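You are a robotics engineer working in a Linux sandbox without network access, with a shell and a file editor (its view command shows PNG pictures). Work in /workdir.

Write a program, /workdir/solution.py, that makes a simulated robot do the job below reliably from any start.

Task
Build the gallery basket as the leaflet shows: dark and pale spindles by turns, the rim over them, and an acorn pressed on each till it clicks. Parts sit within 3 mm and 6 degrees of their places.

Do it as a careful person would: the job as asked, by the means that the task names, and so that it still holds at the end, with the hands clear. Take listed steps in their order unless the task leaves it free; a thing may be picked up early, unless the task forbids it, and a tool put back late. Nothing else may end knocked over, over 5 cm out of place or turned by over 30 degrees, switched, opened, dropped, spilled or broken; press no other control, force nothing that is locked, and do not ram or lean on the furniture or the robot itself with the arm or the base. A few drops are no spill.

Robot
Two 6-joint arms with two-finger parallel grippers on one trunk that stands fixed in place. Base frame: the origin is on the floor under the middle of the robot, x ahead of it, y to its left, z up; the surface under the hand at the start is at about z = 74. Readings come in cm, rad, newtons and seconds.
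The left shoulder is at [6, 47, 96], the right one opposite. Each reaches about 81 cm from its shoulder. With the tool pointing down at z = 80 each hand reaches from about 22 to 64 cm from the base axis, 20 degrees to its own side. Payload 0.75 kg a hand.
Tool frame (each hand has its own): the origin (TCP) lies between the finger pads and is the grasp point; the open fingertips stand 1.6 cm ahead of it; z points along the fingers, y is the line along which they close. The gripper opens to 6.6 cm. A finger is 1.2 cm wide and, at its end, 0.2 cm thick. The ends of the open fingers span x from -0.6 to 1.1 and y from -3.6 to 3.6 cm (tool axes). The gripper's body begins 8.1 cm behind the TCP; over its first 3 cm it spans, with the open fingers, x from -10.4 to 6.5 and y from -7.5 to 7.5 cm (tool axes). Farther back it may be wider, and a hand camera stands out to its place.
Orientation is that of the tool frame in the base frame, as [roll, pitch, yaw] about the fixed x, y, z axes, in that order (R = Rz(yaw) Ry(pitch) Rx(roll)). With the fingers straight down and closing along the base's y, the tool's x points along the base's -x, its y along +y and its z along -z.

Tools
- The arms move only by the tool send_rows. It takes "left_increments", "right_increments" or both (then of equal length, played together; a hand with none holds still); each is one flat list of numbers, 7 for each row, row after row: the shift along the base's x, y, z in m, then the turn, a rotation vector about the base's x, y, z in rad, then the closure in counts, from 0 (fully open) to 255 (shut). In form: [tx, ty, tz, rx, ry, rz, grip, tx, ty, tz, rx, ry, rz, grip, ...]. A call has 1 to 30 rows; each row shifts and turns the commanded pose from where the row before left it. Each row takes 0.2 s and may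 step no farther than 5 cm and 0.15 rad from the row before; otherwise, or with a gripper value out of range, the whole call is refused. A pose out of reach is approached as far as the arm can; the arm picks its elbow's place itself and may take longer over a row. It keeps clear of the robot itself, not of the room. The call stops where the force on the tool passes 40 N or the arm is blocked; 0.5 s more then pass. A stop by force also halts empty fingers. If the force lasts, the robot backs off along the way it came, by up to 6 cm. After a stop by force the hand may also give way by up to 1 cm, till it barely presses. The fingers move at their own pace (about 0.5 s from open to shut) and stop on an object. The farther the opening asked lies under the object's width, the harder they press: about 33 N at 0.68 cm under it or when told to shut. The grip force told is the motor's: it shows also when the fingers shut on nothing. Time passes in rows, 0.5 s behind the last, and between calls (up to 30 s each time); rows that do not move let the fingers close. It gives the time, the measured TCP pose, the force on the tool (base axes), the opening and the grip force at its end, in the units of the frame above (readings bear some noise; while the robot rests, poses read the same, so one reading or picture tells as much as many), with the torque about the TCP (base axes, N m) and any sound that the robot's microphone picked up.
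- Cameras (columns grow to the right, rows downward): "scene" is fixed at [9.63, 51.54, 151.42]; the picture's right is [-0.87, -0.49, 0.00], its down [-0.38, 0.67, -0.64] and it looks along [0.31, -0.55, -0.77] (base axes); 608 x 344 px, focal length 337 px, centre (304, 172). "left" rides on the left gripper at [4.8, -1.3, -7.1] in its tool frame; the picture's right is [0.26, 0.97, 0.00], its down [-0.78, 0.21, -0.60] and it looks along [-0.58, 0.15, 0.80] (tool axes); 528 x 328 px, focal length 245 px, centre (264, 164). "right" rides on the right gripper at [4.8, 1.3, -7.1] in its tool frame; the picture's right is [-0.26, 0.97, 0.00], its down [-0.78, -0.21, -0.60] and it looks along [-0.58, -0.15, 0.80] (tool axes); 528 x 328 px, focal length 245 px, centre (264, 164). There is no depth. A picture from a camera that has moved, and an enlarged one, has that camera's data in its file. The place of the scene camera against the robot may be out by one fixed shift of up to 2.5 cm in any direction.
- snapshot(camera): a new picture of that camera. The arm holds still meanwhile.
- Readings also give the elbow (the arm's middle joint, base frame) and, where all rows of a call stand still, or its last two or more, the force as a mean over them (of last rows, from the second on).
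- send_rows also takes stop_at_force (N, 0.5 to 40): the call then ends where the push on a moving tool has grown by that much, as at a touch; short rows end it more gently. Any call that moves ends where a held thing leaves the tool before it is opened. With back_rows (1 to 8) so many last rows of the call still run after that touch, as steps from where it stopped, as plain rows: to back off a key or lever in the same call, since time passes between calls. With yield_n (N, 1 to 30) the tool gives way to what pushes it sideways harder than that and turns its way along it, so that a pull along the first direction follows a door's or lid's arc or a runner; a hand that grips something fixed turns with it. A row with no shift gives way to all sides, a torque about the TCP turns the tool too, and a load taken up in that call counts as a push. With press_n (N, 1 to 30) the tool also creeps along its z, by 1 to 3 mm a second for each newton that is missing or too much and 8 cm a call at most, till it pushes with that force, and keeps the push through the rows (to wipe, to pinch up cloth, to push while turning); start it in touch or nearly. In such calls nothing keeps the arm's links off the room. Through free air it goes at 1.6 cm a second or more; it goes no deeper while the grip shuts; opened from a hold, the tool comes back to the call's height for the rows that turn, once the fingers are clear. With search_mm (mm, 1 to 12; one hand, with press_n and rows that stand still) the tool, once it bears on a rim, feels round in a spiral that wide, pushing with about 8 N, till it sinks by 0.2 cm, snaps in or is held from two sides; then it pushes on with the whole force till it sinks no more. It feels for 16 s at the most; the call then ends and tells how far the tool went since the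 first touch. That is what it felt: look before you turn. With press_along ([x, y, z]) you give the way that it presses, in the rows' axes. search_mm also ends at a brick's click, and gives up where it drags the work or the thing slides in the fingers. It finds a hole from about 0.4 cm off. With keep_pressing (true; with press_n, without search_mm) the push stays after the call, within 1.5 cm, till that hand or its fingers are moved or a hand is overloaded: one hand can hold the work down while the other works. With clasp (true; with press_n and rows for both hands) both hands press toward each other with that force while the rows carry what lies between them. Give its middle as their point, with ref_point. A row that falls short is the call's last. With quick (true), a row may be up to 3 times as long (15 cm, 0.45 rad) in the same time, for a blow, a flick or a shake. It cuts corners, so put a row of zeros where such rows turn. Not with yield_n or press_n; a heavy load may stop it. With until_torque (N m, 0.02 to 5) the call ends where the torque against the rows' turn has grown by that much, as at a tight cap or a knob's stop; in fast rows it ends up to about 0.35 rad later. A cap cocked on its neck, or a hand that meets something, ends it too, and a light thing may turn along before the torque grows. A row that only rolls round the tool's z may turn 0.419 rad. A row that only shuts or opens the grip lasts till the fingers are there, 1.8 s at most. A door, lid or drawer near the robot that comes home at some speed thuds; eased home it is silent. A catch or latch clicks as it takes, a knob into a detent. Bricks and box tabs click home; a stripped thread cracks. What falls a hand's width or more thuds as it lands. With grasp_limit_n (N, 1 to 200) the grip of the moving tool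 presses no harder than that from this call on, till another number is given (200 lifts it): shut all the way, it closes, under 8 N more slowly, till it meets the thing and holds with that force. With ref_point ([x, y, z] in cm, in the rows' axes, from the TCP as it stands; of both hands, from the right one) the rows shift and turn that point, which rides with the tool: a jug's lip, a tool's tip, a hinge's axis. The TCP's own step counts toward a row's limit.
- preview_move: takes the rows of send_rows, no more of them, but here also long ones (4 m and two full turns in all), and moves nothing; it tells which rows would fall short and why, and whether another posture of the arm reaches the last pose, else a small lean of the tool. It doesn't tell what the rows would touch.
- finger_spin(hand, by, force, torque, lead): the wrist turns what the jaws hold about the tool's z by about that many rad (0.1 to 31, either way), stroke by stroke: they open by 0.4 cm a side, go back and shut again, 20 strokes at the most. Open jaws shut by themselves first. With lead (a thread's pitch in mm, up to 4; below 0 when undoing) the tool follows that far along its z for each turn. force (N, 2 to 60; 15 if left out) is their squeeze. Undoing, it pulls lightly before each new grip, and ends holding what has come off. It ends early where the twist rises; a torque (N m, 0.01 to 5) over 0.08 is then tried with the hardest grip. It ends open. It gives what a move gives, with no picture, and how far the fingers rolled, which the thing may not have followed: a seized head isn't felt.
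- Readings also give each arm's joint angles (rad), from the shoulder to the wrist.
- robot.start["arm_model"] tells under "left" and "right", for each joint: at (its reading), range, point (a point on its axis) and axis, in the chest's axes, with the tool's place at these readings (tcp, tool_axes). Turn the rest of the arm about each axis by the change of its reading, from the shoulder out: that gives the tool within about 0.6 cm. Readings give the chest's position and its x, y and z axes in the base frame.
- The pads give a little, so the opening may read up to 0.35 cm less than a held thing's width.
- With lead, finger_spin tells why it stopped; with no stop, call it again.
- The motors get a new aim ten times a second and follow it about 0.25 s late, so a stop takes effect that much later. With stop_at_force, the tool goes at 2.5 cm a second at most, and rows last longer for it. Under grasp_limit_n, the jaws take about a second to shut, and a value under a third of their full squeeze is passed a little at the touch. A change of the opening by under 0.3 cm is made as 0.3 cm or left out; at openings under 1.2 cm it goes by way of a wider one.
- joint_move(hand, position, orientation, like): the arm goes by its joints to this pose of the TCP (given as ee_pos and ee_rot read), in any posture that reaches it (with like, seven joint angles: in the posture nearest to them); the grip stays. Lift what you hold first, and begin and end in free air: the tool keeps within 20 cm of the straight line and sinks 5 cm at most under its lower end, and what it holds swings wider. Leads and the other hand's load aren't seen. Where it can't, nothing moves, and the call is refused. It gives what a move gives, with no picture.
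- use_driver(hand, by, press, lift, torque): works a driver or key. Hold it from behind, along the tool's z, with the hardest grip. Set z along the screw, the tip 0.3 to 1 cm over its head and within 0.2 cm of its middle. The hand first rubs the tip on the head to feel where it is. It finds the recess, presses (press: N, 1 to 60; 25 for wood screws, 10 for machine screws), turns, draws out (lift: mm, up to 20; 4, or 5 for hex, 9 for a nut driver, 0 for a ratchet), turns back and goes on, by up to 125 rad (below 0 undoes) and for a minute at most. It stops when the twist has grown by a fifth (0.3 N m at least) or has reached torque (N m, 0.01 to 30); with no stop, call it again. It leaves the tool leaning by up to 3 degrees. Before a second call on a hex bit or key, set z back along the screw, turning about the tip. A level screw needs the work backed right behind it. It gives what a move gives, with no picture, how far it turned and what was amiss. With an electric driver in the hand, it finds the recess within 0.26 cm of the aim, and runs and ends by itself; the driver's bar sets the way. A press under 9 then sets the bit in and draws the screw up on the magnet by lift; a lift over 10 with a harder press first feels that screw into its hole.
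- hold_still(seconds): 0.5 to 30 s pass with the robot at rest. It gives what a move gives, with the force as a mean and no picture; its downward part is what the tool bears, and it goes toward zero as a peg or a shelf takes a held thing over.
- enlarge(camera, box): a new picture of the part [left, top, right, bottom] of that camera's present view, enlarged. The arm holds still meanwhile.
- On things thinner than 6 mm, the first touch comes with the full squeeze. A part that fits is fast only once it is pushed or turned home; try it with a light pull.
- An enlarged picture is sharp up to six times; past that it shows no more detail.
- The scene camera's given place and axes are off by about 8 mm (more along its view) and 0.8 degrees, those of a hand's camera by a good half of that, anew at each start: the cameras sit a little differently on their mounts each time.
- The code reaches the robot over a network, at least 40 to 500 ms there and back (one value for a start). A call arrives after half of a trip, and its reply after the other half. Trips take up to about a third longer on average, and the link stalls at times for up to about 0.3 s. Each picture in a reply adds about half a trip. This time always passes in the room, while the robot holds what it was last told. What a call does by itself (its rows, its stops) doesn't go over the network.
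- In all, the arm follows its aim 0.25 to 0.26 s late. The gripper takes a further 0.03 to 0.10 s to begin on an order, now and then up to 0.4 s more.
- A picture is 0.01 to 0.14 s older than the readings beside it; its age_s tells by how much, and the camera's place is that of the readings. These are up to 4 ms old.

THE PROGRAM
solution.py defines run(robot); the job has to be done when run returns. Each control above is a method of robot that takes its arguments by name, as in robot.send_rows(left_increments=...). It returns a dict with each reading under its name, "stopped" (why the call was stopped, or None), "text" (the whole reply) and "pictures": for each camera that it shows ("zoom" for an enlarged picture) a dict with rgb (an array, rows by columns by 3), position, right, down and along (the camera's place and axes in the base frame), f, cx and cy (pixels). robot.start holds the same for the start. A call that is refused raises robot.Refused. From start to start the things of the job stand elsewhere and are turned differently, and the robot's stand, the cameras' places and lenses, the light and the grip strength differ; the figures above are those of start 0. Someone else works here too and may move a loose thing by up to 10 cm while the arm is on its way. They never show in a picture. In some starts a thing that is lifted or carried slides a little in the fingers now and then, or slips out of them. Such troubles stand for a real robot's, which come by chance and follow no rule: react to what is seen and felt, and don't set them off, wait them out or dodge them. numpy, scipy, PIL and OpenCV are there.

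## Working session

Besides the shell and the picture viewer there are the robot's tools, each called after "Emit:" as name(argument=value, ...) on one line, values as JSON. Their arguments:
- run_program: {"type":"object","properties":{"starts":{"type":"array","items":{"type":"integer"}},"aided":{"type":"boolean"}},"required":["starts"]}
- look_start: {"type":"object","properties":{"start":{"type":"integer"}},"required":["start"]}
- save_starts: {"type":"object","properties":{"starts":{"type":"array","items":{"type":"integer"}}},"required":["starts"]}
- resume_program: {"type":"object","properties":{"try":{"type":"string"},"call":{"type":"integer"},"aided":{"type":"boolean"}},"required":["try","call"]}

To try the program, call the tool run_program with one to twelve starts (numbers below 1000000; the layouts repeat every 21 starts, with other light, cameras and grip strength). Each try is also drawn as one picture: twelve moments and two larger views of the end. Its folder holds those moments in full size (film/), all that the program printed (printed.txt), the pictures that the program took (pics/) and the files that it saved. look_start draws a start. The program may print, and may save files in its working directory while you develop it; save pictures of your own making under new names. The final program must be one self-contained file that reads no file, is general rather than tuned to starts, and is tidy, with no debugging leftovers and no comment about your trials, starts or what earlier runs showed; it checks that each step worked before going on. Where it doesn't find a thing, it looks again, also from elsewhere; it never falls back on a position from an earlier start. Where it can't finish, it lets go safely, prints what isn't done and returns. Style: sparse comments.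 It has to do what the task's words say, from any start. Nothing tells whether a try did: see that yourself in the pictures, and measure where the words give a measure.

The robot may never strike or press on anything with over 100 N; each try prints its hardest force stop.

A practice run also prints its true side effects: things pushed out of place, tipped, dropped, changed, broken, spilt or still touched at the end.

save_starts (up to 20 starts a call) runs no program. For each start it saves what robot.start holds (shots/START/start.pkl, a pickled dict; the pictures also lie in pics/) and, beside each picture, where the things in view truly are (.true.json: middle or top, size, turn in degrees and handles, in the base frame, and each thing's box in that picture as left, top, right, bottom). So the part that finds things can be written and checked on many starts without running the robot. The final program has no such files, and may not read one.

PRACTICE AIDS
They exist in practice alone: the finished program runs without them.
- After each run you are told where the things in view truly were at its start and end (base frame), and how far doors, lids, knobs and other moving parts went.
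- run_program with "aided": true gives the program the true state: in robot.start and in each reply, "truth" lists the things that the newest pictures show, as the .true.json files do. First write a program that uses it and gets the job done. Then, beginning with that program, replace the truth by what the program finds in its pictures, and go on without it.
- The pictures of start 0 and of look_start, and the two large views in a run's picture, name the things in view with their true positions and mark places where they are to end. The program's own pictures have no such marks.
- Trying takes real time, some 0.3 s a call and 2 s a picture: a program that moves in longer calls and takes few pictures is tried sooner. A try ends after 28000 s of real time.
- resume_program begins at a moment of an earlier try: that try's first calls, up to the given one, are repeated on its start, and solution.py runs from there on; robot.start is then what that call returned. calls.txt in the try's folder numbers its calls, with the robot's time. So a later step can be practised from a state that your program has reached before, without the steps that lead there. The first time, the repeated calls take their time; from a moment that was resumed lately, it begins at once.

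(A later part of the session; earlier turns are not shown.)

```bash
cd /workdir && cat src/50_job.py
```

```text
ORDER = (("dark", 4), ("pale", 4), ("rim", 1), ("acorn", 8))
SURVEY = ((32, 42), (50, 40), (64, 24), (48, 18), (32, 18), (34, -4), (56, -2))
MOST_STEPS, MOST_SETBACKS, MOST_KNOCKS = 140, 25, 5


class Job(Bench):
    def __init__(self, robot):
        super().__init__(robot)
        self.calibration = Calibration(self.arms)
        self.dish = self.rim = self.site = None
        self.surveys = 0

    def all_of(self, *kinds):
        return [part for part in self.parts if part.kind in kinds]

    def seated(self, *kinds):
        return [part for part in self.all_of(*kinds) if part.seat is not None]

    def sight(self, view, places):
        """Uses the dish or the rim, where the picture shows them well, to calibrate the arm."""
        seen = False
        for kind in places:
            T, score = spot_round(view, kind)
            fit = fit_round(view, kind, T, 1.5, 0.05) if score > 0.3 else None
            if fit and fit.share > 0.65 and fit.count > 120:
                places[kind], seen = self.calibration.add(view, fit, places[kind]), True
        return seen

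    def survey(self, places):
        """Pictures of the whole table, each time from other sides."""
        views, turn = [], ASIDE[self.surveys % 3]
        self.surveys += 1
        for arm in self.free:
            if arm.grip:
                arm.fingers(OPEN)
            for x, y in SURVEY:
                T = self.lookout(arm, np.array([x, arm.sign * y, TABLE]), 42, turn, lowest=27)
                if T is not None:
                    self.travel(arm, T, rest=1)
                    views.append(arm.look())
                    self.sight(views[-1], places)
        return views

    def calibrate(self, places, dish):
        for arm in sorted(self.free, key=lambda arm: arm.parked):
            if arm.grip:
                arm.fingers(OPEN)
            for turn, tilt, roll, distance in ((0, -0.1, 1.5, 27), (0.7, 0.3, 0, 26), (0, 0.45, 0, 27), (-0.7, 0.3, 0, 26),
                                               (0, -0.1, -1.5, 26), (0, 0.5, -2.6, 25), (0, -0.3, 0, 24)):
                T = self.lookout(arm, dish[:3, 3] + UP * DISH_TOP, distance, turn, tilt, roll)
                if T is not None:
                    self.travel(arm, T, rest=1)
                    if not self.sight(arm.look(apply(dish, circle(DISH_R, 1, 16)), 2.5), places):
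                        self.sight(arm.look(), places)
                    dish = dish if places["dish"] is None else self.calibration.where(places["dish"])

    def begin(self):
        """Calibrates the arms and maps the table."""
        for arm in self.arms:
            arm.rise(max(0, TABLE + 32 - arm.tool()[2, 3]))
        places = {"dish": None, "rim": None}
        views = self.survey(places)
        if None in places.values():
            raise Trouble("the dish or the rim is not to be seen")
        self.calibrate(places, self.calibration.where(places["dish"]))
        for view in views:
            view.T, view.tool = view.arm.camera(view.q)[0], view.arm.tool(view.q)
            view.cast = np.median(view.arm.casts or [np.zeros(3)], 0)
        racks = [find_rack(views, "dark")]
        racks.append(find_rack(views, "pale", racks[0]))
        self.parts = [Part(kind, self.calibration.where(place)) for kind, place in places.items()]
        self.dish, self.rim = self.parts
        for kind, rack in zip(("dark", "pale"), racks):
            self.parts += [Part(kind, pose(foot + UP * (RACK_TOP - TENON))) for foot in rack]
        self.parts += [Part("acorn", on_table(*p[:2])) for p, _ in find_acorns(views)[:8]]
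        self.room = Room(views, racks, self.parts)
        if len(self.all_of("acorn")) < 8:
            self.astray = "acorn"
        self.site = self.choose_site()
        log('begin', 'dish', self.dish.T[:3, 3], 'rim', self.rim.T[:3, 3], 'site', self.site, 'acorns', np.array([p.T[:2, 3] for p in self.all_of('acorn')]).round(1).tolist())

    def search(self, kind):
        """Looks the table over for acorns or spindles that are not on the map."""
        self.astray, known, views = None, self.all_of(kind), self.survey({})
        if kind == "acorn":
            poses = [on_table(*p[:2], height=DISH_FLOOR * (gap(p, self.dish.middle) < RECESS_R)) for p, _ in find_acorns(views)]
        else:
            poses = find_fallen(views, kind) + [T for T in find_standing(views, kind) if gap(T[:3, 3], self.dish.middle) > DISH_R + 2]
        found = [part for part in (Part(kind, T) for T in poses)
                 if all(gap(part.middle, other.middle) > 2 for other in known if other.seat is None)]
        log('search', kind, np.array([np.r_[T[:3, 3], T[:3, 2]] for T in poses]).round(1).tolist(), len(found))
        if not found:
            raise Trouble("no more %s parts are to be seen" % kind)
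        self.parts += found[:dict(ORDER)[kind] - len(known)]

    def find_round(self, part):
        """Looks the table over for the rim or the empty dish."""
        view, (T, score) = max(((view, spot_round(view, part.kind)) for view in self.survey({})), key=lambda seen: seen[1][1])
        if score > 0.2:
            view = self.peer(T[:3, 3], 28, 18).look()
            fit = fit_round(view, part.kind, spot_round(view, part.kind)[0], 1.5, 0.05)
            log('found', part.kind, between(part.T, fit.T), score, fit.share, fit.count)
            if fit.share > 0.4 and fit.count > 60:
                part.T, part.lost = fit.T, False
                return
        raise Trouble("the %s is not to be seen" % part.kind)

    def recover_basket(self):
        """Looks for the half-built basket round the place where it was."""
        was = self.dish.T
        view = self.peer(self.dish.middle + UP * 5, 30, 18, ASIDE[self.dish.snags % 3]).look()
        self.dish.snags += 1
        for offset in np.vstack([circle(r, 0, max(2 * r, 1)) for r in range(0, 11, 2)]):
            self.move_basket(shifted(was, offset))
            if self.find_basket(view, 1.5, self.dish.middle):
                self.dish.lost = False
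                return
        self.move_basket(was)
        raise Trouble("the basket is not to be seen")

    def route(self, site):
        return np.linspace(self.dish.T[:3, 3], site, 12)

    def shadow(self, acorn):
        """About where the hand's body is when it takes this acorn."""
        back = min(((arm.base - acorn.middle) * (1, 1, 0) for arm in self.arms), key=np.linalg.norm)
        return acorn.middle + unit(back) * np.clip(np.linalg.norm(back) - 58, 0, 12)

    def choose_site(self):
        """A place for the dish where both hands reach all its holes, with a free way to it."""
        acorns, here = self.all_of("acorn"), self.dish.T[:3, 3]
        posts = self.posts(self.dish, *acorns)
        shadows = [self.shadow(acorn) for acorn in acorns if gap(self.shadow(acorn), acorn.middle) > 7]
        sites = [here] + [np.array([x, y, TABLE]) for x in np.arange(10.5, 24) + self.room.front for y in range(-10, 11)]

        def cost(site):
            reach = max(gap(site, self.left.base) - 2, gap(site, self.right.base))
            way = clearances(self.route(site)[3:], posts, 15).min() - DISH_R if site is not here else 9
            edge = np.interp(site[0] - self.room.front, (10.5, 11.5, 17), (2.6, 1.65, 0))
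            return max(reach, 54) + edge + 2 * (site is not here) + 0.03 * gap(site, here) + 10 * max(1.5 - way, 0) \
                + sum(max(17 - gap(site, p), 0) for p in shadows)
        return min(sites, key=cost)

    def stray(self):
        """An acorn to be moved early: it is in the dish's way, or the finished basket would shield it."""
        for acorn in sorted(self.all_of("acorn"), key=lambda acorn: acorn.snags):
            if acorn.snags < 2 and not self.seated("dark") and gap(self.route(self.site), acorn.middle).min() < DISH_R + 2.5:
                return acorn
            if acorn.snags < 3 and gap(self.site, self.shadow(acorn)) < 16.5:
                if not acorn.snags or self.plan(acorn, lambda arm: [acorn.T], BOLD):
                    return acorn
        return None

    def spots(self, arm, part):
        """Free places on the table where this arm works well, the best first."""
        grid = table_grid(2.0).reshape(-1, 3)
        grid = grid[(grid[:, 0] > self.room.front + 4) & (grid[:, 1] < self.room.left - 5) & (gap(grid, arm.base) < 56)]
        posts = np.vstack([self.posts(part), posts_at(self.route(self.site), DISH_R + 4, 11)])
        space = clearances(grid, posts, 9)
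        score = 10 - 0.05 * abs(gap(grid, arm.base) - 40) - 0.01 * gap(grid, part.middle) + 0.15 * space \
            - 0.15 * np.maximum(self.room.front + 10 - grid[:, 0], 0) - 0.04 * np.maximum(abs(grid[:, 1]) - 30, 0)
        return [p for p, _ in peaks(score * (space > 2.3 + part.length / 2), grid, 6.0, 1.0)[:5]]

    def shift(self, part):
        """Stands an acorn on a free spot or, failing that, lays a part down so that it can be set upright."""
        def standing(arm):
            return [pose(p) for p in self.spots(arm, part)]

        def laid(arm):
            posts, righting = self.posts(part), [(grip, width) for grip, width in part.grips() if grip[2, 2] < -0.65]
            poses = [lying(p + UP * part.radius, arm.outward(p) + turn, part.length / 2)
                     for p in self.spots(arm, part)[:3] for turn in (0, 0.6, -0.6, 1.2, -1.2)]
            return [T for T in poses if any(self.easiest(arm, T, grip, part.spins, posts, width + 2)[0] < 2.5
                                            for grip, width in righting)]

        acorn, way = part.kind == "acorn", None
        if acorn or not part.upright:
            way = acorn and self.plan(part, standing) or not part.upright and self.plan(part, laid) \
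                or self.plan(part, lambda arm: [part.T], BOLD)
        if not way:
            raise Trouble("the %s part cannot be taken where it lies" % part.kind)
        arm, grip, width, goal = way
        goals = [goal] if goal is not part.T else []
        self.take(arm, part, grip, width)
        if not self.set_down(arm, goals):
            self.put_aside(arm)

    def put_aside(self, arm):
        """Sets the held part down on a free spot: upright if it is an acorn, else just as it is held."""
        def as_held(p):
            T = pose(p, hand_axes(arm.outward(p), 0)) @ arm.hold
            lowest = T[2, 3] - TABLE + (part.profile @ (-np.hypot(*T[:2, 2]), T[2, 2])).min()
            return shifted(T, UP * max(-lowest, TIP[2] + 0.1))

        part = arm.load
        spots = [] if part.round else self.spots(arm, part)
        upright = [pose(p) for p in spots if part.kind == "acorn"]
        if not any(self.set_down(arm, goals) for goals in (upright, [as_held(p) for p in spots], [part.T])):
            raise Trouble("there is no place to put the %s part down" % part.kind)

    def centre_dish(self):
        """Draws the dish to its site with a fingertip in its hollow."""
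        arm = self.peer(self.dish.middle, 26, 14)
        self.refit(self.dish, arm.look(apply(self.dish.T, self.dish.hull()), 2.5), 1.0)
        way, posts = unit((self.site - self.dish.T[:3, 3]) * (1, 1, 0)), self.posts(self.dish)
        ends = [on_table(*p[:2], height=DISH_FLOOR) for p in
                (self.dish.T[:3, 3] + way * (RECESS_R - 1.8), self.site + way * (RECESS_R - 1.0))]
        options = []
        for arm in self.free:
            for lean in (0, 0.2, 0.4, 0.6):
                grip = tip_pose(UP * 0.5 * lean, hand_axes(0, lean))
                costs, poses = zip(*(self.easiest(arm, T, grip, spins(36), posts, 0) for T in ends))
                options.append((sum(costs), arm, poses))
        cost, arm, (first, last) = min(options, key=lambda option: option[0])
        if cost == np.inf:
            self.site = self.dish.T[:3, 3]
            raise Trouble("the dish cannot be drawn nearer")
        arm.fingers(0)
        self.travel(arm, shifted(first, UP * 3), rest=1)
        arm.settle(shifted(first, UP * 1.5), within=0.25, height=0.5)
        self.refit(self.dish, arm.look(), 0.8)
        floor = arm.lower(shifted(first, -UP * 0.6), TIP, 0.4) - 0.6
        log('tow', arm.side, 'floor', floor + DISH_FLOOR, first[:3, 2], last[:3, 2])
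        here, count = arm.tool(), int(gap(first[:3, 3], last[:3, 3]) / 2.5) + 1
        for k in range(count):
            arm.line(nudge(here, between(here, shifted(last, UP * floor)) * (k + 1) / count), 0.6)
        arm.line(shifted(arm.tool(), UP * 4 - way * 0.5), 1.0)
        self.dish.T = on_table(*self.site[:2], heading(self.dish.T[:3, 0]))
        places = {"dish": None}
        self.calibrate(places, self.dish.T)
        if places["dish"] is None:
            self.lose(self.dish, "the %s is not to be seen")
        self.dish.T = self.calibration.where(places["dish"])
        log('towed', self.dish.T[:3, 3], self.site)

    def place_of(self, kind, hole):
        """Where a part belongs on the dish."""
        height = DISH_TOP - TENON + {"rim": COLLAR, "acorn": COLLAR + RIM_TOP}.get(kind, 0)
        return self.dish.T @ pose(HOLES[hole] * (kind != "rim") + UP * height)

    def open_places(self, kind, arm):
        """Where a part of this kind may go next: spindles from the far side, acorns from the near side."""
        if kind == "rim":
            return [self.place_of(kind, 0)]
        holes = set(range(8)) - {part.seat for part in self.seated(kind)}
        if kind != "acorn":
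            far = gap(apply(self.dish.T, HOLES), self.left.base).argmax()
            dark = min([part.seat for part in self.seated("dark")] or [far])
            holes = [hole for hole in holes if (hole - dark) % 2 == (kind == "pale")]
        return sorted((self.place_of(kind, hole) for hole in holes),
                      key=lambda T: gap(T[:3, 3], arm.base), reverse=kind != "acorn")

    def move_basket(self, T):
        change = T @ inv(self.dish.T)
        for part in [self.dish] + self.seated("dark", "pale", "rim", "acorn"):
            part.T = change @ part.T

    def find_basket(self, view, shift, point, doubt=0.06):
        """Updates the dish and all that is built on it, if the picture tells well where the point on it is."""
        guess = on_table(*self.dish.T[:2, 3], heading(self.dish.T[:3, 0]))
        self.dish.holes = list(set(range(8)) - {part.seat for part in self.seated("dark", "pale")})
        lifted = inv(view.tool @ view.arm.hold) @ guess if view.arm.load is self.rim else None
        if self.rim.seat is None:
            shown = [(part, part.tenon) for part in [self.dish] + self.seated("dark", "pale")]
        else:
            capped = [acorn.seat for acorn in self.seated("acorn")]
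            shown = [(part, 0) for part in self.seated("rim", "acorn")] + [
                (part, COLLAR + RIM_TOP) for part in self.seated("dark", "pale") if part.seat not in capped]

        def model(eye, step):
            edges = []
            for part, low in shown:
                frame = inv(self.dish.T) @ part.T
                for P, N, kind in part.edges(apply(inv(frame), eye), step, low=low):
                    P, N = apply(frame, P), N @ frame[:3, :3].T
                    seen = np.ones(len(P), bool) if lifted is None else past_rim(apply(lifted, eye), apply(lifted, P))
                    edges.append((P[seen], N[seen], kind))
            return edges

        fit = Fit([view], model, guess, [shift, shift, 0.2, 0.01, 0.01, 0.05], shift)
        log('  basket', between(guess, fit.T), 'share %.2f n %d doubt %.3f' % (fit.share, fit.count, fit.doubt_at(point)))
        if fit.share < 0.45 or fit.count < 50 or fit.doubt_at(point) > doubt:
            return False
        self.move_basket(fit.T)
        return True

    def aim(self, arm, hole):
        """Finds the held part's place from just above it, or else from farther back."""
        goal, here, near = self.place_of(arm.load.kind, hole), arm.tool(), arm.look()
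        if not self.find_basket(near, 1.0, goal[:3, 3]):
            top = self.dish.middle + UP * (2 if self.rim.seat is None else 8)
            T = self.lookout(arm, top, 24, tilt=min(np.arccos(-here[2, 2]), 0.6) - 0.3, lowest=10)
            if T is not None:
                self.travel(arm, T, rest=1)
            if not (self.find_basket(arm.look(), 1.5, goal[:3, 3], 0.08) or self.find_basket(near, 1.0, goal[:3, 3], 0.15)):
                self.lose(self.dish, "the %s is not where it was")
            self.travel(arm, shifted(here, (self.place_of(arm.load.kind, hole) - goal)[:3, 3]), rest=1)
        return self.place_of(arm.load.kind, hole)

    def fetch(self, kind):
        """Picks up the next part of this kind, or first makes it ready for that."""
        loose = [part for part in self.all_of(kind) if part.seat is None]
        if not loose:
            return self.search(kind)
        part = min(loose, key=lambda part: (part.snags - 1.5 * part.upright, gap(part.middle, self.dish.middle)))
        part.snags += 1
        if part.lost:
            return self.find_round(part)
        if kind == "acorn" or not part.upright:
            self.examine(part)
        way = None
        for care in (1.0, BOLD) if part.upright or kind != "acorn" else ():
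            way = way or self.plan(part, lambda arm: self.open_places(kind, arm), care)
        if not way:
            return self.shift(part)
        arm, grip, width, _ = way
        self.take(arm, part, grip, width)
        part.snags = 0
        if part.round:
            self.feel(arm)

    def push_on(self, arm, T, goal, clicks):
        """Pushes the held acorn onto its peg; if it slides in the fingers instead of clicking, checks that it is on."""
        if arm.clicks <= clicks:
            arm.lower(shifted(T, UP * 0.1), arm.hold[:3, 3], 0.3)
        if arm.clicks <= clicks:
            arm.press((8, 12, 16))
        if arm.clicks <= clicks:
            self.feel(arm)
            held = inv(goal) @ arm.tool() @ arm.hold
            log('  unclicked at', held[:3, 3], held[:3, 2])
            if gap(held[:3, 3], (0, 0)) > 0.75 or held[2, 3] > 0.5 or held[2, 2] < 0.96:
                raise Trouble("an acorn is not on its peg")

    def press_home(self, acorn):
        """Presses an acorn that sits on its peg till it clicks, with the fingertips astride its top."""
        acorn.snags += 1
        posts, unclicked = self.posts(acorn), self.unclicked()
        options = [(*self.easiest(arm, acorn.T, tip_pose((0.1, 0, 2.05), hand_axes(0, lean)), acorn.spins, posts, 1.0), arm)
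                   for arm in self.free for lean in np.arange(0, 0.7, 0.1)]
        _, T, arm = min(options, key=lambda option: option[0] + 0.3 * option[2].parked)
        if T is None:
            raise Trouble("an acorn is out of reach")
        grip = inv(acorn.T) @ T
        self.travel(arm, shifted(T, UP * 3), rest=1)
        self.find_basket(arm.look(), 0.8, acorn.middle)
        arm.fingers(1.0)
        T = acorn.T @ grip
        arm.line(shifted(T, UP * 1.2), 0.7)
        arm.settle(shifted(T, UP * 0.8), within=0.12)
        arm.lower(shifted(T, -UP * 0.2), TIP, 0.3)
        log('  on top', arm.side, T[:3, 2], arm.tip() - apply(T, TIP))
        if self.unclicked() >= unclicked:
            arm.press((10, 14, 18, 22), then=2.6)
        arm.fingers(2.6)
        arm.rise(3.5, 0.7)
        if self.unclicked() >= unclicked:
            raise Trouble("an acorn did not click")
        acorn.snags = 3

    def sink(self, arm, T):
        """Lets the held spindle or rim down till it rests."""
        left = arm.lower(T, arm.hold[:3, 3])
        if left > 0.2:
            arm.wiggle(8, 0.2)
            left = arm.lower(T, arm.hold[:3, 3])
        log('  seated', left)
        if left > 0.35:
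            raise Trouble("the %s part does not go all the way down" % arm.load.kind)

    def stays(self, arm, part):
        """Tells whether a part is seen in its place."""
        fit = part.rest_fit(arm.look(None if part.round else apply(part.T, part.hull()), 1.5), part.T, 0.6)
        log('  check', part.kind, between(part.T, fit.T), 'share %.2f n %d' % (fit.share, fit.count))
        return fit.share > 0.35 and fit.count > 20

    def fit_in(self, arm):
        """Puts the held part in its place and checks that it stays there."""
        part, clicks = arm.load, arm.clicks
        part.snags += 1
        mouth = {"rim": PEG, "acorn": PEG - RIM_TOP}.get(part.kind, TENON)
        goal = self.carry(arm, self.open_places(part.kind, arm), mouth + 2.5)
        if goal is None:
            return self.put_aside(arm)
        hole = 0 if part.round else gap(apply(self.dish.T, HOLES), goal[:3, 3]).argmin()
        T, goal = self.enter(arm, lambda: self.aim(arm, hole), mouth)
        self.push_on(arm, T, goal, clicks) if part.kind == "acorn" else self.sink(arm, T)
        clicked = arm.clicks > clicks
        part.seat, part.snags = hole, 3 * clicked
        self.release(arm, goal)
        arm.fingers(min(arm.width + 3.5, OPEN))
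        if not (clicked or self.stays(arm, part) or self.stays(self.peer(part.middle, 26, 14), part)):
            part.seat = None
            self.lose(part, "the %s part did not stay in its place")

    def missing(self):
        return {kind: count - len(self.seated(kind)) for kind, count in ORDER if len(self.seated(kind)) < count}

    def unclicked(self):
        return max(len(self.seated("acorn")) - sum(arm.clicks for arm in self.arms), 0)

    def step(self):
        """Does the next piece of work."""
        if self.site is None:
            return self.begin()
        kind = next(iter(self.missing()), None)
        holder = next((arm for arm in self.arms if arm.load), None)
        loose = min(self.seated("acorn"), key=lambda acorn: acorn.snags) if self.unclicked() else None
        stray = self.stray() if self.rim.seat is None and not holder else None
        if holder and (holder.load.kind != kind or holder.load.snags > 2):
            self.put_aside(holder)
        elif self.dish.lost:
            self.recover_basket() if self.seated("dark") else self.find_round(self.dish)
        elif holder:
            self.fit_in(holder)
        elif self.astray and self.surveys < 5:
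            self.search(self.astray)
        elif stray:
            stray.snags += 1
            self.examine(stray)
            self.shift(stray)
        elif gap(self.dish.T[:3, 3], self.site) > 3 and not self.seated("dark"):
            self.centre_dish()
        elif loose and (loose.snags < 2 or not kind):
            self.press_home(loose)
        else:
            self.fetch(kind)

    def back_off(self):
        """Lifts a hand that is down among the parts."""
        for arm in self.arms:
            if arm.tip()[2] < TABLE + 14:
                arm.rise(3.5, 0.7)

    def let_go(self, arm):
        """Lets a held part down where it is, till it rests on something."""
        T = arm.tool() @ arm.hold
        arm.lower(shifted(arm.tool(), UP * (TABLE - T[2, 3])), arm.hold[:3, 3], 0.3)
        self.release(arm, arm.tool() @ arm.hold)


def attempt(robot, action, *arguments):
    try:
        action(*arguments)
        return True
    except (Trouble, robot.Refused) as trouble:
        print("Setback:", trouble)  #final
        log('SETBACK', trouble)
        return False


def run(robot):
    robot = Recorder(robot)  #dev
    job, setbacks = Job(robot), 0
    job = prepare(robot, job)  #dev
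    for _ in range(MOST_STEPS):
        if not (job.missing() or job.unclicked()) or setbacks > MOST_SETBACKS or sum(arm.knocks for arm in job.arms) > MOST_KNOCKS:
            break
        if not attempt(robot, job.step):
            setbacks += 1
            attempt(robot, job.back_off)
        if checkpoint(job): break  #dev
    for arm in job.arms:
        for way in (job.put_aside, job.put_aside, job.let_go, job.let_go):
            if arm.load:
                attempt(robot, way, arm)
    for arm in job.arms:
        attempt(robot, job.park, arm) or attempt(robot, job.park, arm)
    for kind, count in job.missing().items():
        print("Not done: %d %s part(s) not in place" % (count, kind))
    if job.unclicked():
        print("Not done: %d acorn(s) did not click" % job.unclicked())
```

```bash
cd /workdir && cat src/10_geometry.py; cat exp/dev.py exp/drop.py exp/sb.sh exp/lg.sh res.sh
```

```text
"""Builds the gallery basket with two soft arms and their hand cameras. Lengths are in cm."""
import cv2
import numpy as np
from scipy import ndimage
from scipy.spatial.transform import Rotation

TABLE = 74.0
X, Y, UP = np.eye(3)

DISH_TOP, DISH_R, DISH_FLOOR, RECESS_R, HOLE_CIRCLE = 1.8, 9.2, 0.9, 6.55, 7.75
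RIM_TOP, RIM_IN, RIM_OUT = 1.2, 6.55, 8.95
RACK_TOP, TENON, COLLAR, PEG = 2.0, 1.1, 7.4, 2.1
TIP = np.array([0.25, 0.0, 1.6])


class Trouble(Exception):
    """A step did not work out."""


# Poses are 4 x 4 matrices; a twist is a shift followed by a rotation vector.

def rot(v):
    return cv2.Rodrigues(np.array(v, float))[0]


def rotvec(R):
    return Rotation.from_matrix(R).as_rotvec()


def pose(p=(0, 0, 0), R=np.eye(3)):
    T = np.eye(4)
    T[:3, :3], T[:3, 3] = R, p
    return T


def inv(T):
    return pose(-T[:3, 3] @ T[:3, :3], T[:3, :3].T)


def apply(T, P):
    return np.asarray(P, float) @ T[:3, :3].T + T[:3, 3]


def nudge(T, twist):
    return pose(T[:3, 3] + twist[:3], rot(twist[3:]) @ T[:3, :3])


def between(A, B):
    return np.r_[B[:3, 3] - A[:3, 3], rotvec(B[:3, :3] @ A[:3, :3].T)]


def shifted(T, d):
    return pose(T[:3, 3] + d, T[:3, :3])


def on_table(x, y, yaw=0.0, height=0.0):
    return pose((x, y, TABLE + height), rot(UP * yaw))


def lying(point, yaw, height, droop=0.0):
    """The pose of a part on its side that has the point on its axis at this height above its foot."""
    return pose(point, rot(UP * yaw) @ rot(Y * (np.pi / 2 + droop))) @ pose(-UP * height)


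def unit(v):
    return v / (np.linalg.norm(v, axis=-1, keepdims=True) + 1e-12)


def heading(v):
    return np.arctan2(v[1], v[0])


def toward(angle):
    return np.array([np.cos(angle), np.sin(angle), 0.0])


def wrap(angle, period=2 * np.pi):
    return (angle + period / 2) % period - period / 2


def gap(a, b):
    return np.linalg.norm(np.asarray(a)[..., :2] - np.asarray(b)[..., :2], axis=-1)


def turn_onto(a, b):
    axis = np.cross(a, b)
    return rot(unit(axis) * np.arctan2(np.linalg.norm(axis), a @ b))


def circle(r, z, n):
    a = np.arange(n) * 2 * np.pi / n
    return np.c_[r * np.cos(a), r * np.sin(a), np.full(n, z)]


def hand_axes(azimuth, tilt):
    """Fingers down, leaning by tilt toward azimuth; the camera is on the side behind."""
    return rot(UP * azimuth) @ rot(-Y * tilt) @ np.diag([-1.0, 1.0, -1.0])


def tip_pose(tip, R):
    return pose(np.asarray(tip, float) - R @ TIP, R)


def read_pose(reply, side):
    return pose(reply[side + "_ee_pos"], Rotation.from_euler("xyz", reply[side + "_ee_rot"]).as_matrix())


def camera_pose(picture):
    axes = np.array([picture["right"], picture["down"], picture["along"]], float).T
    return pose(picture["position"], Rotation.from_matrix(axes).as_matrix())


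class Chain:
    """Kinematics in the joints waist, shoulder, elbow, forearm roll, wrist pitch, wrist roll."""

    FLANGE = np.array([[0.0, 0.0, 1.0], [0.0, 1.0, 0.0], [-1.0, 0.0, 0.0]])

    def __init__(self, start, side):
        model, used = start["arm_model"][side], [0, 1, 3, 4, 5, 6]
        points, chest = np.array(model["point"])[used], np.array(start["chest position"], float)
        self.shoulder = chest + points[1]
        self.upper, self.fore, self.hand = (np.linalg.norm(a - b) for a, b in (
            (points[2], points[1]), (points[4], points[2]), (np.array(model["tcp"]), points[4])))
        axes = Rotation.from_matrix(np.array(model["tool_axes"]).T).as_matrix()
        q = self.ik(pose(chest + model["tcp"], axes), np.zeros(6))
        self.limits = np.array(model["range"])[used]
        self.limits[1:3] += (q - np.array(model["at"])[used])[1:3, None]

    def fk(self, q, full=False):
        waist = rot(UP * q[0])
        fore = waist @ rot(Y * (q[1] + q[2] - np.pi / 2))
        rolled = fore @ rot(X * q[3])
        R = rolled @ rot(Y * q[4]) @ rot(X * q[5]) @ self.FLANGE
        elbow = self.shoulder + self.upper * (waist[:, 0] * np.sin(q[1]) + UP * np.cos(q[1]))
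        wrist = elbow + self.fore * fore[:, 0]
        T = pose(wrist + self.hand * R[:, 2], R)
        if not full:
            return T
        axes = np.array([UP, waist[:, 1], waist[:, 1], fore[:, 0], rolled[:, 1], R[:, 2]])
        return T, axes, np.array([self.shoulder, self.shoulder, elbow, wrist, wrist, wrist])

    def jacobian(self, q, point):
        _, axes, points = self.fk(q, True)
        return np.vstack([np.cross(axes, point - points).T, axes.T])

    def ik(self, T, near):
        d = T[:3, 3] - self.hand * T[:3, 2] - self.shoulder
        reach = np.linalg.norm(d)
        bend = np.arccos(np.clip((reach ** 2 - self.upper ** 2 - self.fore ** 2) / (2 * self.upper * self.fore), -1, 1))
        lean = np.arctan2(np.hypot(d[0], d[1]), d[2]) - np.arctan2(
            self.fore * np.sin(bend), self.upper + self.fore * np.cos(bend))
        W = (rot(UP * heading(d)) @ rot(Y * (lean + bend - np.pi / 2))).T @ T[:3, :3] @ self.FLANGE.T
        rolls = np.array([np.arctan2(W[1, 0], -W[2, 0]), np.arctan2(W[0, 1], W[0, 2])])
        pitch = np.arccos(np.clip(W[0, 0], -1, 1))
        if abs(wrap(rolls[0] - near[3])) > 2.4:
            rolls, pitch = rolls + np.pi, -pitch
        rolls = near[[3, 5]] + wrap(rolls - near[[3, 5]])
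        return np.array([heading(d), lean, bend, rolls[0], pitch, rolls[1]])

    def comfort(self, q):
        """How far (rad) a posture is from joint limits, a stretched elbow and a straight wrist."""
        return min((q - self.limits[:, 0]).min(), (self.limits[:, 1] - q).min(), 3 * (self.limits[1, 1] - 0.04 - q[1]),
                   q[2] - 0.25, q[4] - 0.15, 1.75 - abs(q[3]))


import pickle as _pickle, os as _os, time as _time, copy as _copy
np.set_printoptions(precision=2, suppress=True, linewidth=220)
_LOG = open('log.txt', 'w', buffering=1)
def log(*a): print('[%d]' % (_BASE[0] + len(_REC)), *a, file=_LOG)
_REC = []
class Recorder:
    def __init__(self, robot):
        self._r = robot; self.start = robot.start; self.Refused = robot.Refused; self.truth = robot.start.get('truth')
    def __getattr__(self, name):
        def call(**kw):
            if len(_REC) > 2100: raise OverflowError('call cap')
            r = getattr(self._r, name)(**kw)
            slim = {k: v for k, v in r.items() if k != 'pictures'}
            slim['pictures'] = {c: {k: (cv2.imencode('.png', v)[1] if k == 'rgb' else v) for k, v in p.items()} for c, p in r.get('pictures', {}).items()}
            _REC.append((name, kw, slim)); self.truth = r.get('truth', self.truth)
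            if r.get('stopped'): log('STOP', r['stopped'])
            for k, v in r.items():
                if not (k.startswith(('left_', 'right_', 'chest', 'left joints', 'right joints')) or k in ('time', 'text', 'pictures', 'stopped', 'taken', 'truth') or 'times;' in k or k.startswith('stop')): log('SOUND', k, v)
            return r
        return call
def save_rec(robot): _pickle.dump((robot.start, _REC, _BASE[0]), open('rec.pkl', 'wb'))

class _Pick(_pickle.Pickler):
    def persistent_id(self, o):
        if isinstance(o, type) and o.__name__ in globals() and globals()[o.__name__] is o and o.__module__ == __name__: return o.__name__
        if isinstance(o, Recorder): return '@robot'
class _Unpick(_pickle.Unpickler):
    def persistent_load(self, i): return self.robot if i == '@robot' else globals()[i]
_BASE = [0]
RUN, CK, STEPS = None, 0, 999
def prepare(robot, job):
    if RUN:
        job = restore(robot, RUN, CK)
        job.robot = robot
        job.__dict__.setdefault('surveys', 1)
        job.__dict__.setdefault('astray', None)
        for a in job.arms: a.__dict__.setdefault("clicks", 0); a.__dict__.setdefault("knocks", 0)
        job.right.clicks += job.unclicked() * ("clicked" in job.right.__dict__)
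        for p in job.parts:
            for k, v in Part(p.kind, p.T).__dict__.items(): p.__dict__.setdefault(k, v)
    _JOB[:] = [robot, job]
    return job
_JOB = []
_run = run
def run(robot):
    import traceback
    if RUN: Job.__init__ = lambda self, robot: None
    try: _run(robot)
    except Exception as e:
        log(traceback.format_exc()); print('CRASH', repr(e))
    finally:
        save_rec(_JOB[0]); _pickle.dump([a.errors for a in _JOB[1].arms], open('errors.pkl', 'wb'))
        print('seated', [len(_JOB[1].seated(k)) for k, _ in ORDER], 'unclicked', _JOB[1].unclicked(), 'setbacks', open('log.txt').read().count('SETBACK'))
def checkpoint(job):
    global STEPS
    STEPS -= 1; tag = 't=%.0f' % max(a.reply['time'] for a in job.arms)
    n = _BASE[0] + len(_REC)
    with open('ck_%d.pkl' % n, 'wb') as f: _Pick(f).dump(job)
    log('checkpoint', n, tag)
    return STEPS <= 0
def restore(robot, run, n):
    u = _Unpick(open(_os.path.join('/workdir/runs', run, 'ck_%d.pkl' % n), 'rb')); u.robot = robot
    _BASE[0] = n
    return u.load()

DROPS = {(37.43, 33.19, 98.71): ('dark', 1, 0.5), (43.8, 32.19, 100.85): ('pale', 1, 0.4), (34.67, 23.43, 105.04): ('dark', 2, 0.0), (33.43, 11.87, 105.31): ('pale', 2, 0.7), (33.64, 11.07, 102.16): ('acorn', 2, 0.6)}
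_fit_in = Job.fit_in
def _dropping(self, arm):
    plan = DROPS.get(tuple(arm.robot.start['left_ee_pos']))
    if plan and arm.load.kind == plan[0] and len(self.seated(plan[0])) == plan[1] and not getattr(self, 'dropped', False):
        self.dropped = True
        if plan[2]:
            arm.rise(8)
            self.travel(arm, shifted(arm.tool(), (self.dish.middle - arm.tip()) * (plan[2] * 0.8, plan[2] * 0.8, 0)))
        log('DROP', arm.tip())
        arm.fingers(3.0); arm.grip = 255; arm.play([], rest=4)
    return _fit_in(self, arm)
Job.fit_in = _dropping
#!/bin/sh
for d in runs/$1_*; do echo "== $d"; grep "SETBACK\|DROP" $d/log.txt | sed -e 's/SETBACK //' -e 's/; the commanded.*//' -e 's/the right arm did not get through/R/' -e 's/the left arm did not get through/L/' -e 's/stopped in row.*hand)//' | cut -c1-70 | awk '{k=$0; sub(/^\[[0-9]*\]/,"",k); if(k!=p) print; p=k}' | head -${2:-8}; done
#!/bin/sh
# lg.sh 031_start66 lo hi [extra filter]
grep -v -e settle -e '   lower' -e checkpoint -e 'examine' -e "stops so far" -e "SOUND stopped" ${4:+-e "$4"} runs/$1/log.txt | awk -F'[][]' -v lo=$2 -v hi=$3 '$2>=lo && $2<=hi' | sed -e 's/array//g' -e 's/  */ /g' -e 's/; the commanded.*//' | cut -c1-170
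#!/bin/sh
cd /workdir; echo "RUN, CK, STEPS = '$1', $2, $3" > tmp/args.py; ./build.sh tmp/args.py $4
```

```bash
cd /workdir && cat src/20_vision.py
```

```text
# Turned parts as (radius, height) outlines, from the foot up.

DISH = np.array([(0, 0), (8.95, 0), (9.2, 0.25), (9.2, 1.55), (8.95, 1.8), (0, 1.8)])
RIM = np.array([(6.75, 0), (8.75, 0), (8.95, 0.2), (8.95, 1.0), (8.75, 1.2), (6.75, 1.2), (6.55, 1.0), (6.55, 0.2),
                (6.75, 0), (8.75, 0)])
ACORN = np.array([(0, 0), (0.8, 0), (0.94, 0.16), (0.94, 0.91), (0.82, 1.0), (0.84, 1.31), (0.7, 1.72), (0.55, 2.0),
                  (0.2, 2.25), (0, 2.39)])
SPINDLE = np.array([(0, 0), (0.27, 0), (0.39, 0.12), (0.39, 1.1), (0.74, 1.1), (0.74, 1.52), (0.52, 1.72), (0.66, 1.92),
                    (0.57, 2.27), (0.8, 2.85), (0.85, 3.12), (0.75, 4.11), (0.6, 5.21), (0.49, 6.0), (0.67, 6.41),
                    (0.58, 6.72), (0.74, 6.91), (0.74, 7.33), (0.39, 7.4), (0.39, 9.38), (0.27, 9.5), (0, 9.5)])
TABLE_TONE = np.array([-0.295, -0.19, 4.8])
HOLES = circle(HOLE_CIRCLE, 0.0, 8)

# Cross-sections of a finger: height along the tool, x from, x to, y from, y to (y beyond the jaw's opening).
FINGER = np.array([(1.6, -0.3, 0.85, 0.0, 0.3), (-4.6, -2.6, 2.4, 0.55, 2.5), (-6.6, -2.8, 2.6, 0.65, 2.7)])

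# Kinds of edge: colour mix that falls outward across it (None: any change), colour inside, colour outside.
EDGES = {"wood": ((1, 0, -1), "wood", None), "hole": ((-1, 0, 0), None, "wood"),
         "acorn": (None, "reddish", None), "pale": (None, "creamy", None), "dark": (None, "dim", None)}


def above(x, level, soft):
    return np.clip(0.5 + (x - level) / (2 * soft), 0, 1)


def tones(rgb):
    """Red against green, green against blue, and lightness."""
    return np.log(rgb + 4.0) @ np.array([[1, 0, 1 / 3], [-1, 1, 1 / 3], [0, -1, 1 / 3]])


def likeness(name, tone):
    a, b, light = np.moveaxis(tone, -1, 0)
    if name == "table":
        return above(-a - b, 0.25, 0.1)
    if name == "finger":
        return above(-light, -4.3, 0.15) * above(-abs(a + b), -0.3, 0.08)
    if name == "paper":
        return above(light, 4.9, 0.1) * above(-abs(a), -0.1, 0.04) * above(-abs(b), -0.13, 0.04)
    if name == "pale":
        return above(b, 0.2, 0.04) * above(b - a, 0.07, 0.04) * above(-a, -0.3, 0.04) * above(light, 4.1, 0.2)
    if name == "creamy":
        return above(b, 0.1, 0.04) * above(b - a, 0.06, 0.04) * above(light, 4.1, 0.2)
    if name == "dim":
        return above(a + b, 0.0, 0.1) * above(-light - 0.6 * (a + b), -4.97, 0.08)
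    if name == "reddish":
        return above(a - b, 0.1, 0.08) * above(a, 0.08, 0.08)
    red = above(a - b, 0.27, 0.08) * above(a, 0.33, 0.08)
    if name == "wood":
        return above(a, 0.21, 0.05) * above(b, 0.15, 0.05) * (1 - red)
    if name == "dark":
        return above(a, 0.17, 0.05) * above(b, 0.1, 0.05) * above(-light, -4.5, 0.15) * (1 - red)
    return red


class View:
    """A picture with its camera's pose and colour cast."""

    def __init__(self, picture, T, tool=None, opening=0.0, cast=0.0):
        self.rgb = np.ascontiguousarray(picture["rgb"], np.uint8)
        self.f, self.centre = picture["f"], np.array([picture["cx"], picture["cy"]]) - 0.5
        self.size = np.array(self.rgb.shape[1::-1])
        self.T, self.tool, self.opening, self.cast = T, tool, opening, cast

    @property
    def eye(self):
        return self.T[:3, 3]

    def project(self, P):
        C = (P - self.eye) @ self.T[:3, :3]
        return self.centre + self.f * C[..., :2] / np.maximum(C[..., 2:], 1e-3)

    def on_level(self, uv, z):
        uv = np.asarray(uv, float)
        d = np.concatenate([(uv - self.centre) / self.f, np.ones(uv.shape[:-1] + (1,))], -1) @ self.T[:3, :3].T
        return self.eye + d * (z - self.eye[2]) / np.minimum(d[..., 2:], -1e-3)

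    def scale(self, p):
        return self.f / max((p - self.eye) @ self.T[:3, 2], 1.0)

    def sample(self, uv):
        flat = np.clip(uv.reshape(-1, 2), -5, 5000).astype(np.float32)
        grid = np.resize(flat, (len(flat) // 1024 + 1, 1024, 2))
        out = cv2.remap(self.rgb, grid, None, cv2.INTER_LINEAR, borderMode=cv2.BORDER_REPLICATE)
        return out.reshape(-1, 3)[:len(flat)].reshape(uv.shape[:-1] + (3,)).astype(np.float32)

    def shows(self, name, rgb):
        return likeness(name, tones(rgb) - self.cast)

    def colour(self, name, P):
        return self.shows(name, self.sample(self.project(P)))

    def sees(self, P, border=2.0, margin=0.06):
        """Which points are in the picture and not behind the camera's own fingers."""
        uv = self.project(P)
        seen = ((uv > border) & (uv < self.size - 1 - border)).all(-1)
        if self.tool is None or not seen.any():
            return seen
        back = inv(self.tool)
        eye, ends = apply(back, self.eye), apply(back, P[seen])
        clear = np.ones(len(ends), bool)
        for side in (1, -1):
            start, ray = eye * (1, side, 1) - Y * self.opening / 2, (ends - eye) * (1, side, 1)
            for normals, offsets in FINGER_SOLIDS:
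                slope = ray @ normals.T
                cross = (offsets + margin - normals @ start) / np.where(abs(slope) < 1e-9, 1e-9, slope)
                enter = np.where(slope < 0, cross, 0).max(1)
                clear &= enter >= np.where(slope >= 0, cross, 0.985).min(1)
        seen[seen] = clear
        return seen


def finger_solids():
    solids = []
    for a, b in zip(FINGER, FINGER[1:]):
        normals, offsets = [UP, -UP], [a[0], -b[0]]
        for column, axis, sign in ((1, X, -1), (2, X, 1), (3, Y, -1), (4, Y, 1)):
            n = unit(sign * (axis - UP * (b[column] - a[column]) / (b[0] - a[0])))
            normals.append(n)
            offsets.append(n @ (axis * a[column] + UP * a[0]))
        solids.append((np.array(normals), np.array(offsets)))
    return solids


FINGER_SOLIDS = finger_solids()


def outline(profile, eye, step):
    """Points and outward normals on the contour of a turned part, in its own frame."""
    rho, phi = np.hypot(eye[0], eye[1]) + 1e-6, heading(eye)
    d = np.diff(profile, axis=0)
    length = np.hypot(*d.T)
    n = np.c_[d[:, 1], -d[:, 0]] / length[:, None]
    level = profile[:-1, 0] * n[:, 0] - n[:, 1] * (eye[2] - profile[:-1, 1])
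    rows = []
    for i, (r, z) in enumerate(profile[:-1]):
        if abs(level[i]) < abs(n[i, 0]) * rho:
            count = max(1, round(length[i] / step))
            along = profile[i] + d[i] * ((np.arange(count) + 0.5) / count)[:, None]
            rows.append(np.c_[along, np.tile(np.r_[np.arccos(level[i] / (n[i, 0] * rho)), n[i]], (count, 1))])
        if i and n[i - 1, 0] * n[i, 1] > n[i - 1, 1] * n[i, 0]:
            count = max(2, round(np.pi * r / step))
            a = (np.arange(count) + 0.5) * np.pi / count
            a = a[(n[i, 0] * rho * np.cos(a) > level[i]) != (n[i - 1, 0] * rho * np.cos(a) > level[i - 1])]
            e = unit(np.c_[np.full(len(a), eye[2] - z), r - rho * np.cos(a)])
            rows.append(np.c_[np.tile((r, z), (len(a), 1)), a, e * np.sign(e @ (n[i] + n[i - 1]))[:, None]])
    r, z, a, nr, nz = np.tile(np.vstack(rows), (2, 1)).T
    a = phi + a * np.repeat([1, -1], len(a) // 2)
    P, N = np.c_[r * np.cos(a), r * np.sin(a), z], np.c_[nr * np.cos(a), nr * np.sin(a), nz]
    if profile[0, 0] > 0:
        return P, N
    heights = np.arange(0.02, profile[-1, 1], 0.06)
    rise = np.where(abs(z - eye[2]) < 1e-6, 1e-6, z - eye[2])
    passing = eye[:2] + (P - eye)[:, None, :2] * ((heights - eye[2]) / rise[:, None])[..., None]
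    free = (np.linalg.norm(passing, axis=2) > np.interp(heights, profile[:, 1], profile[:, 0]) - 0.015).all(1)
    return P[free], N[free]


def bores(eye, top, radius, chamfer, which):
    """The visible edge of the dark part of chamfered holes."""
    out = circle(1.0, 0.0, 14)
    centres = np.repeat(HOLES[list(which)], len(out), 0) + UP * top
    out = np.tile(out, (len(which), 1))
    P = centres + out * radius - UP * chamfer
    ray = eye - P
    covered = np.linalg.norm(out * radius + ray * (1, 1, 0) * chamfer / np.maximum(ray[:, 2:], 0.1), axis=1) > radius + chamfer
    N = unit(np.cross(ray, np.cross(UP, out)))
    return P[~covered], (N * np.sign((N * out).sum(1))[:, None])[~covered]


def past_rim(eye, P):
    """Which points the rim does not hide, all in its own frame."""
    radii = [gap(eye + (P - eye) * (z - eye[2]) / (P[:, 2:] - eye[2]), (0, 0)) for z in (0, RIM_TOP)]
    return (np.max(radii, 0) < RIM_IN - 0.15) | (np.min(radii, 0) > RIM_OUT + 0.15)


def round_model(kind, holes=range(8)):
    profile, bore = (DISH, (DISH_TOP, 0.39, 0.11)) if kind == "dish" else (RIM, (RIM_TOP, 0.42, 0.15))
    return lambda eye, step: [outline(profile, eye, step) + ("wood",)] + (
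        [bores(eye, *bore, holes) + ("hole",)] if len(holes) else [])


def seek_edges(view, uv, normal, kind, reach):
    """Offset (px) of the likeliest edge along each normal, and whether there is one."""
    mix, inside, outside = EDGES[kind]
    s = np.arange(-np.ceil(reach) - 3, np.ceil(reach) + 3.1, 0.5)
    line = uv[:, None] + normal[:, None] * s[:, None]
    side = normal[:, None, ::-1] * (0.8, -0.8)
    rgb = sum(view.sample(line + k * side) for k in (-1, 0, 1)) / 3
    fall = rgb[:, 3:-7] - rgb[:, 7:-3]
    fall = np.linalg.norm(fall, axis=2) if mix is None else fall @ np.array(mix, np.float32)
    score = fall * np.exp(-0.5 * (s[5:-5] / (1.2 * reach)) ** 2)
    if inside:
        share = view.shows(inside, rgb)
        score = score * np.maximum(share[:, :-10], share[:, 2:-8])
    score = score * (view.shows(outside, rgb[:, 10:]) if outside else 1 - 0.85 * share[:, 10:])
    peak = np.zeros(fall.shape, bool)
    peak[:, 1:-1] = (fall[:, 1:-1] >= fall[:, :-2]) & (fall[:, 1:-1] > fall[:, 2:])
    rows, best = np.arange(len(uv)), np.clip((score * peak).argmax(1), 1, fall.shape[1] - 2)
    a, b, c = (fall[rows, best + k] for k in (-1, 0, 1))
    offset = s[best + 5] + 0.25 * np.clip((a - c) / np.minimum(a - 2 * b + c, -1e-6), -1, 1)
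    return offset, (score * peak)[rows, best] > 7


class Fit:
    """A pose fitted to edges in some views. Spread is the doubt about the first guess, in the given axes."""

    def __init__(self, views, model, T, spread, reach, axes=np.eye(3)):
        self.T, guess = T, T
        # The seventh unknown is how far blur swells all outlines, in pixels.
        prior = np.eye(7)
        prior[:6, :6] = np.kron(np.eye(2), axes.T) / np.array(spread, float)[:, None]
        finest = max(view.scale(T[:3, 3]) for view in views)
        reaches = [2.5, 2.5]
        while reaches[0] < reach * finest:
            reaches.insert(0, min(reaches[0] * 1.7, reach * finest))
        self.share, self.count, self.doubt = 0.0, 0, np.eye(6)
        for pixels in reaches:
            J, miss, tried = self.measure(views, model, pixels, finest)
            if len(miss) < 6:
                return
            step, pull = np.zeros(7), prior @ np.r_[between(self.T, guess), 0]
            for soft in (1.0, 0.5, 0.3, 0.2, 0.2, 0.2):
                weight = 1 / (1 + ((miss - J @ step) / (soft * pixels)) ** 2) ** 2 / (0.4 * pixels) ** 2
                information = J.T @ (J * weight[:, None]) + prior.T @ prior
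                step = np.linalg.solve(information, J.T @ (weight * miss) + prior.T @ pull)
            self.T = nudge(self.T, step[:6])
        self.doubt = np.linalg.inv(information)[:6, :6]
        self.count = int((abs(miss - J @ step) < 1.0).sum())
        self.share = self.count / tried
        self.swell = step[6]  #dev

    def doubt_at(self, point):
        """The level doubt (cm) about a point that rides along."""
        carry = np.c_[np.eye(3), np.cross(np.eye(3), point - self.T[:3, 3]).T][:2]
        return np.sqrt(np.trace(carry @ self.doubt @ carry.T))

    def measure(self, views, model, pixels, finest):
        rows, misses, tried = [np.zeros((0, 6))], [np.zeros(0)], 1
        for view in views:
            scale = view.scale(self.T[:3, 3])
            for P, N, kind in model(apply(inv(self.T), view.eye), 3.0 / scale):
                P, N = apply(self.T, P), N @ self.T[:3, :3].T
                seen = view.sees(P, border=4.0)
                if not seen.any():
                    continue
                P, N = P[seen], N[seen]
                flat = (N @ view.T[:3, :3])[:, :2]
                reach = max(2.5, pixels * scale / finest)
                if kind == "hole":
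                    reach = min(reach, 0.35 * scale + 1)
                offset, found = seek_edges(view, view.project(P), unit(flat), kind, reach)
                gain = view.f / ((P - view.eye) @ view.T[:3, 2]) / np.linalg.norm(flat, axis=1)
                rows.append((np.c_[N, np.cross(P - self.T[:3, 3], N)] * gain[:, None])[found])
                misses.append(offset[found])
                tried += len(P)
        misses = np.concatenate(misses)
        return np.c_[np.vstack(rows), np.ones(len(misses))], misses, tried


def table_grid(step, height=0.0):
    x, y = np.meshgrid(np.arange(14, 86, step), np.arange(-66, 66, step), indexing="ij")
    return np.stack([x, y, np.full(x.shape, TABLE + height)], -1)


def spot_round(view, kind):
    """Rough place of the dish or the rim lying on the table, and how well it matches."""
    grid = table_grid(0.5, 1.2)
    seen = view.sees(grid) & (gap(grid, view.eye) < 2.5 * (view.eye[2] - TABLE))
    wood, table = (view.colour(name, grid) * seen for name in ("wood", "table"))
    r = np.hypot(*np.mgrid[-13:13.1:0.5, -13:13.1:0.5])
    zones = ((r > 6.8) & (r < 8.8), (r < 5.8), (r > 10.2) & (r < 12.2))
    wanted = (wood - table, wood - table if kind == "dish" else table - wood, table - wood)
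    score = np.min([cv2.filter2D(image.astype(np.float32), -1, (zone / zone.sum()).astype(np.float32))
                    for image, zone in zip(wanted, zones)], 0)
    best = np.unravel_index(ndimage.uniform_filter(score, 3).argmax(), score.shape)
    return on_table(*grid[best][:2]), score[best]


def fit_round(view, kind, T, shift, lean):
    """Fits the dish or the rim from a rough guess, finding its turn from its holes."""
    spread = [shift] * 3 + [lean, lean, 1e-3]
    T = Fit([view], round_model(kind, ()), T, spread, min(shift * 1.5, 2.0)).T
    turns = np.radians(np.arange(-22.5, 22.5, 0.75))
    top = (DISH_TOP if kind == "dish" else RIM_TOP) - 0.15
    P = np.array([apply(T, HOLES @ rot(UP * turn).T + UP * top) for turn in turns])
    red, seen = view.sample(view.project(P))[..., 0], view.sees(P)
    shade = ((red - np.median(red, 0)) * seen).sum(1)
    return Fit([view], round_model(kind), T @ pose(R=rot(UP * turns[shade.argmin()])), spread[:5] + [0.05], 0.3)


def columns(views, kind, grid):
    """How well an upright spindle would stand out from its background at each place of the grid."""
    total, count = np.zeros(grid.shape[:-1]), np.zeros(grid.shape[:-1])
    for view in views:
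        side = 1.4 * unit(np.cross(grid - view.eye, UP))
        for height in (4, 5.5, 7, 8.2, 9.5):
            P = grid + UP * height
            seen = view.sees(P, margin=0.2)
            total += seen * view.colour(kind, P) * (1 - (view.colour(kind, P + side) + view.colour(kind, P - side)) / 2)
            count += seen
    return total / (count + 1)


def peaks(score, grid, apart, least):
    found = []
    for i in np.argsort(-score, None)[:(score > least).sum()]:
        p = grid.reshape(-1, 3)[i]
        if all(gap(p, other) > apart for other, _ in found):
            found.append((p, score.flat[i]))
    return found


def consensus(views, name, grid):
    """The share of views in which each point shows this colour."""
    seen = np.array([view.sees(grid, margin=0.3) for view in views])
    return (seen * [view.colour(name, grid) for view in views]).sum(0) / (seen.sum(0) + 0.5)


def find_rack(views, kind, others=()):
    """The feet of four spindles of one colour that stand in a row, away from the other feet."""
    grid = table_grid(0.5)[16:-16, 24:-16]
    score = columns(views, kind, grid)
    for foot in others:
        score[gap(grid, foot) < 7] = 0
    steps = np.arange(4)[:, None] * 5.0
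    rows = np.array([p + steps * toward(a) for p, _ in peaks(score, grid, 3.0, 0.15)[:6] for a in np.arange(0, 6.28, 0.02)])
    if len(rows):
        votes = ndimage.map_coordinates(score, (2 * (rows - grid[0, 0])).T[:2], order=1)
        best = (votes.sum(0) + votes.min(0)).argmax()
        log('rack', kind, votes[:, best], rows[best][[0, 3], :2].ravel())
        if np.sort(votes[:, best])[1] > 0.2:
            return rows[best]
    raise Trouble("the rack of %s spindles is not to be seen" % kind)


def find_acorns(views):
    grid = table_grid(0.4, 0.9)
    return peaks(ndimage.uniform_filter(consensus(views, "acorn", grid), 3), grid, 2.0, 0.4)


def find_standing(views, kind):
    grid = table_grid(0.5)
    return [pose(p + UP * (RACK_TOP - TENON)) for p, _ in peaks(columns(views, kind, grid), grid, 3.0, 0.45)]


def find_fallen(views, kind):
    """Poses of spindles that lie on their side, with either end as the foot."""
    grid = table_grid(0.25, 0.8)
    colour = consensus(views, kind, grid).astype(np.float32)
    x, y = np.mgrid[-7:7.1:0.25, -7:7.1:0.25]
    yaws, scores = np.arange(0, np.pi, np.pi / 24), []
    for yaw in yaws:
        u, v = x * np.cos(yaw) + y * np.sin(yaw), y * np.cos(yaw) - x * np.sin(yaw)
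        zones = [(abs(u - mid) < 1.4) & (abs(v) < 0.35) for mid in (-2.8, 0, 2.8)] + [
            (abs(u) < 4) & (abs(v - side) < 0.3) for side in (-1.7, 1.7)] + [(abs(abs(u) - 6.2) < 0.6) & (abs(v) < 0.35)]
        means = [cv2.filter2D(colour, -1, (zone / zone.sum()).astype(np.float32)) for zone in zones]
        scores.append((np.min(means[:3], 0) + np.mean(means[:3], 0)) / 2 - np.max(means[3:], 0))
    best = yaws[np.argmax(scores, 0)]
    return [lying(p, best.flat[gap(grid, p).argmin()], SPINDLE[-1, 1] / 2) for p, _ in peaks(np.max(scores, 0), grid, 5.0, 0.3)]
```

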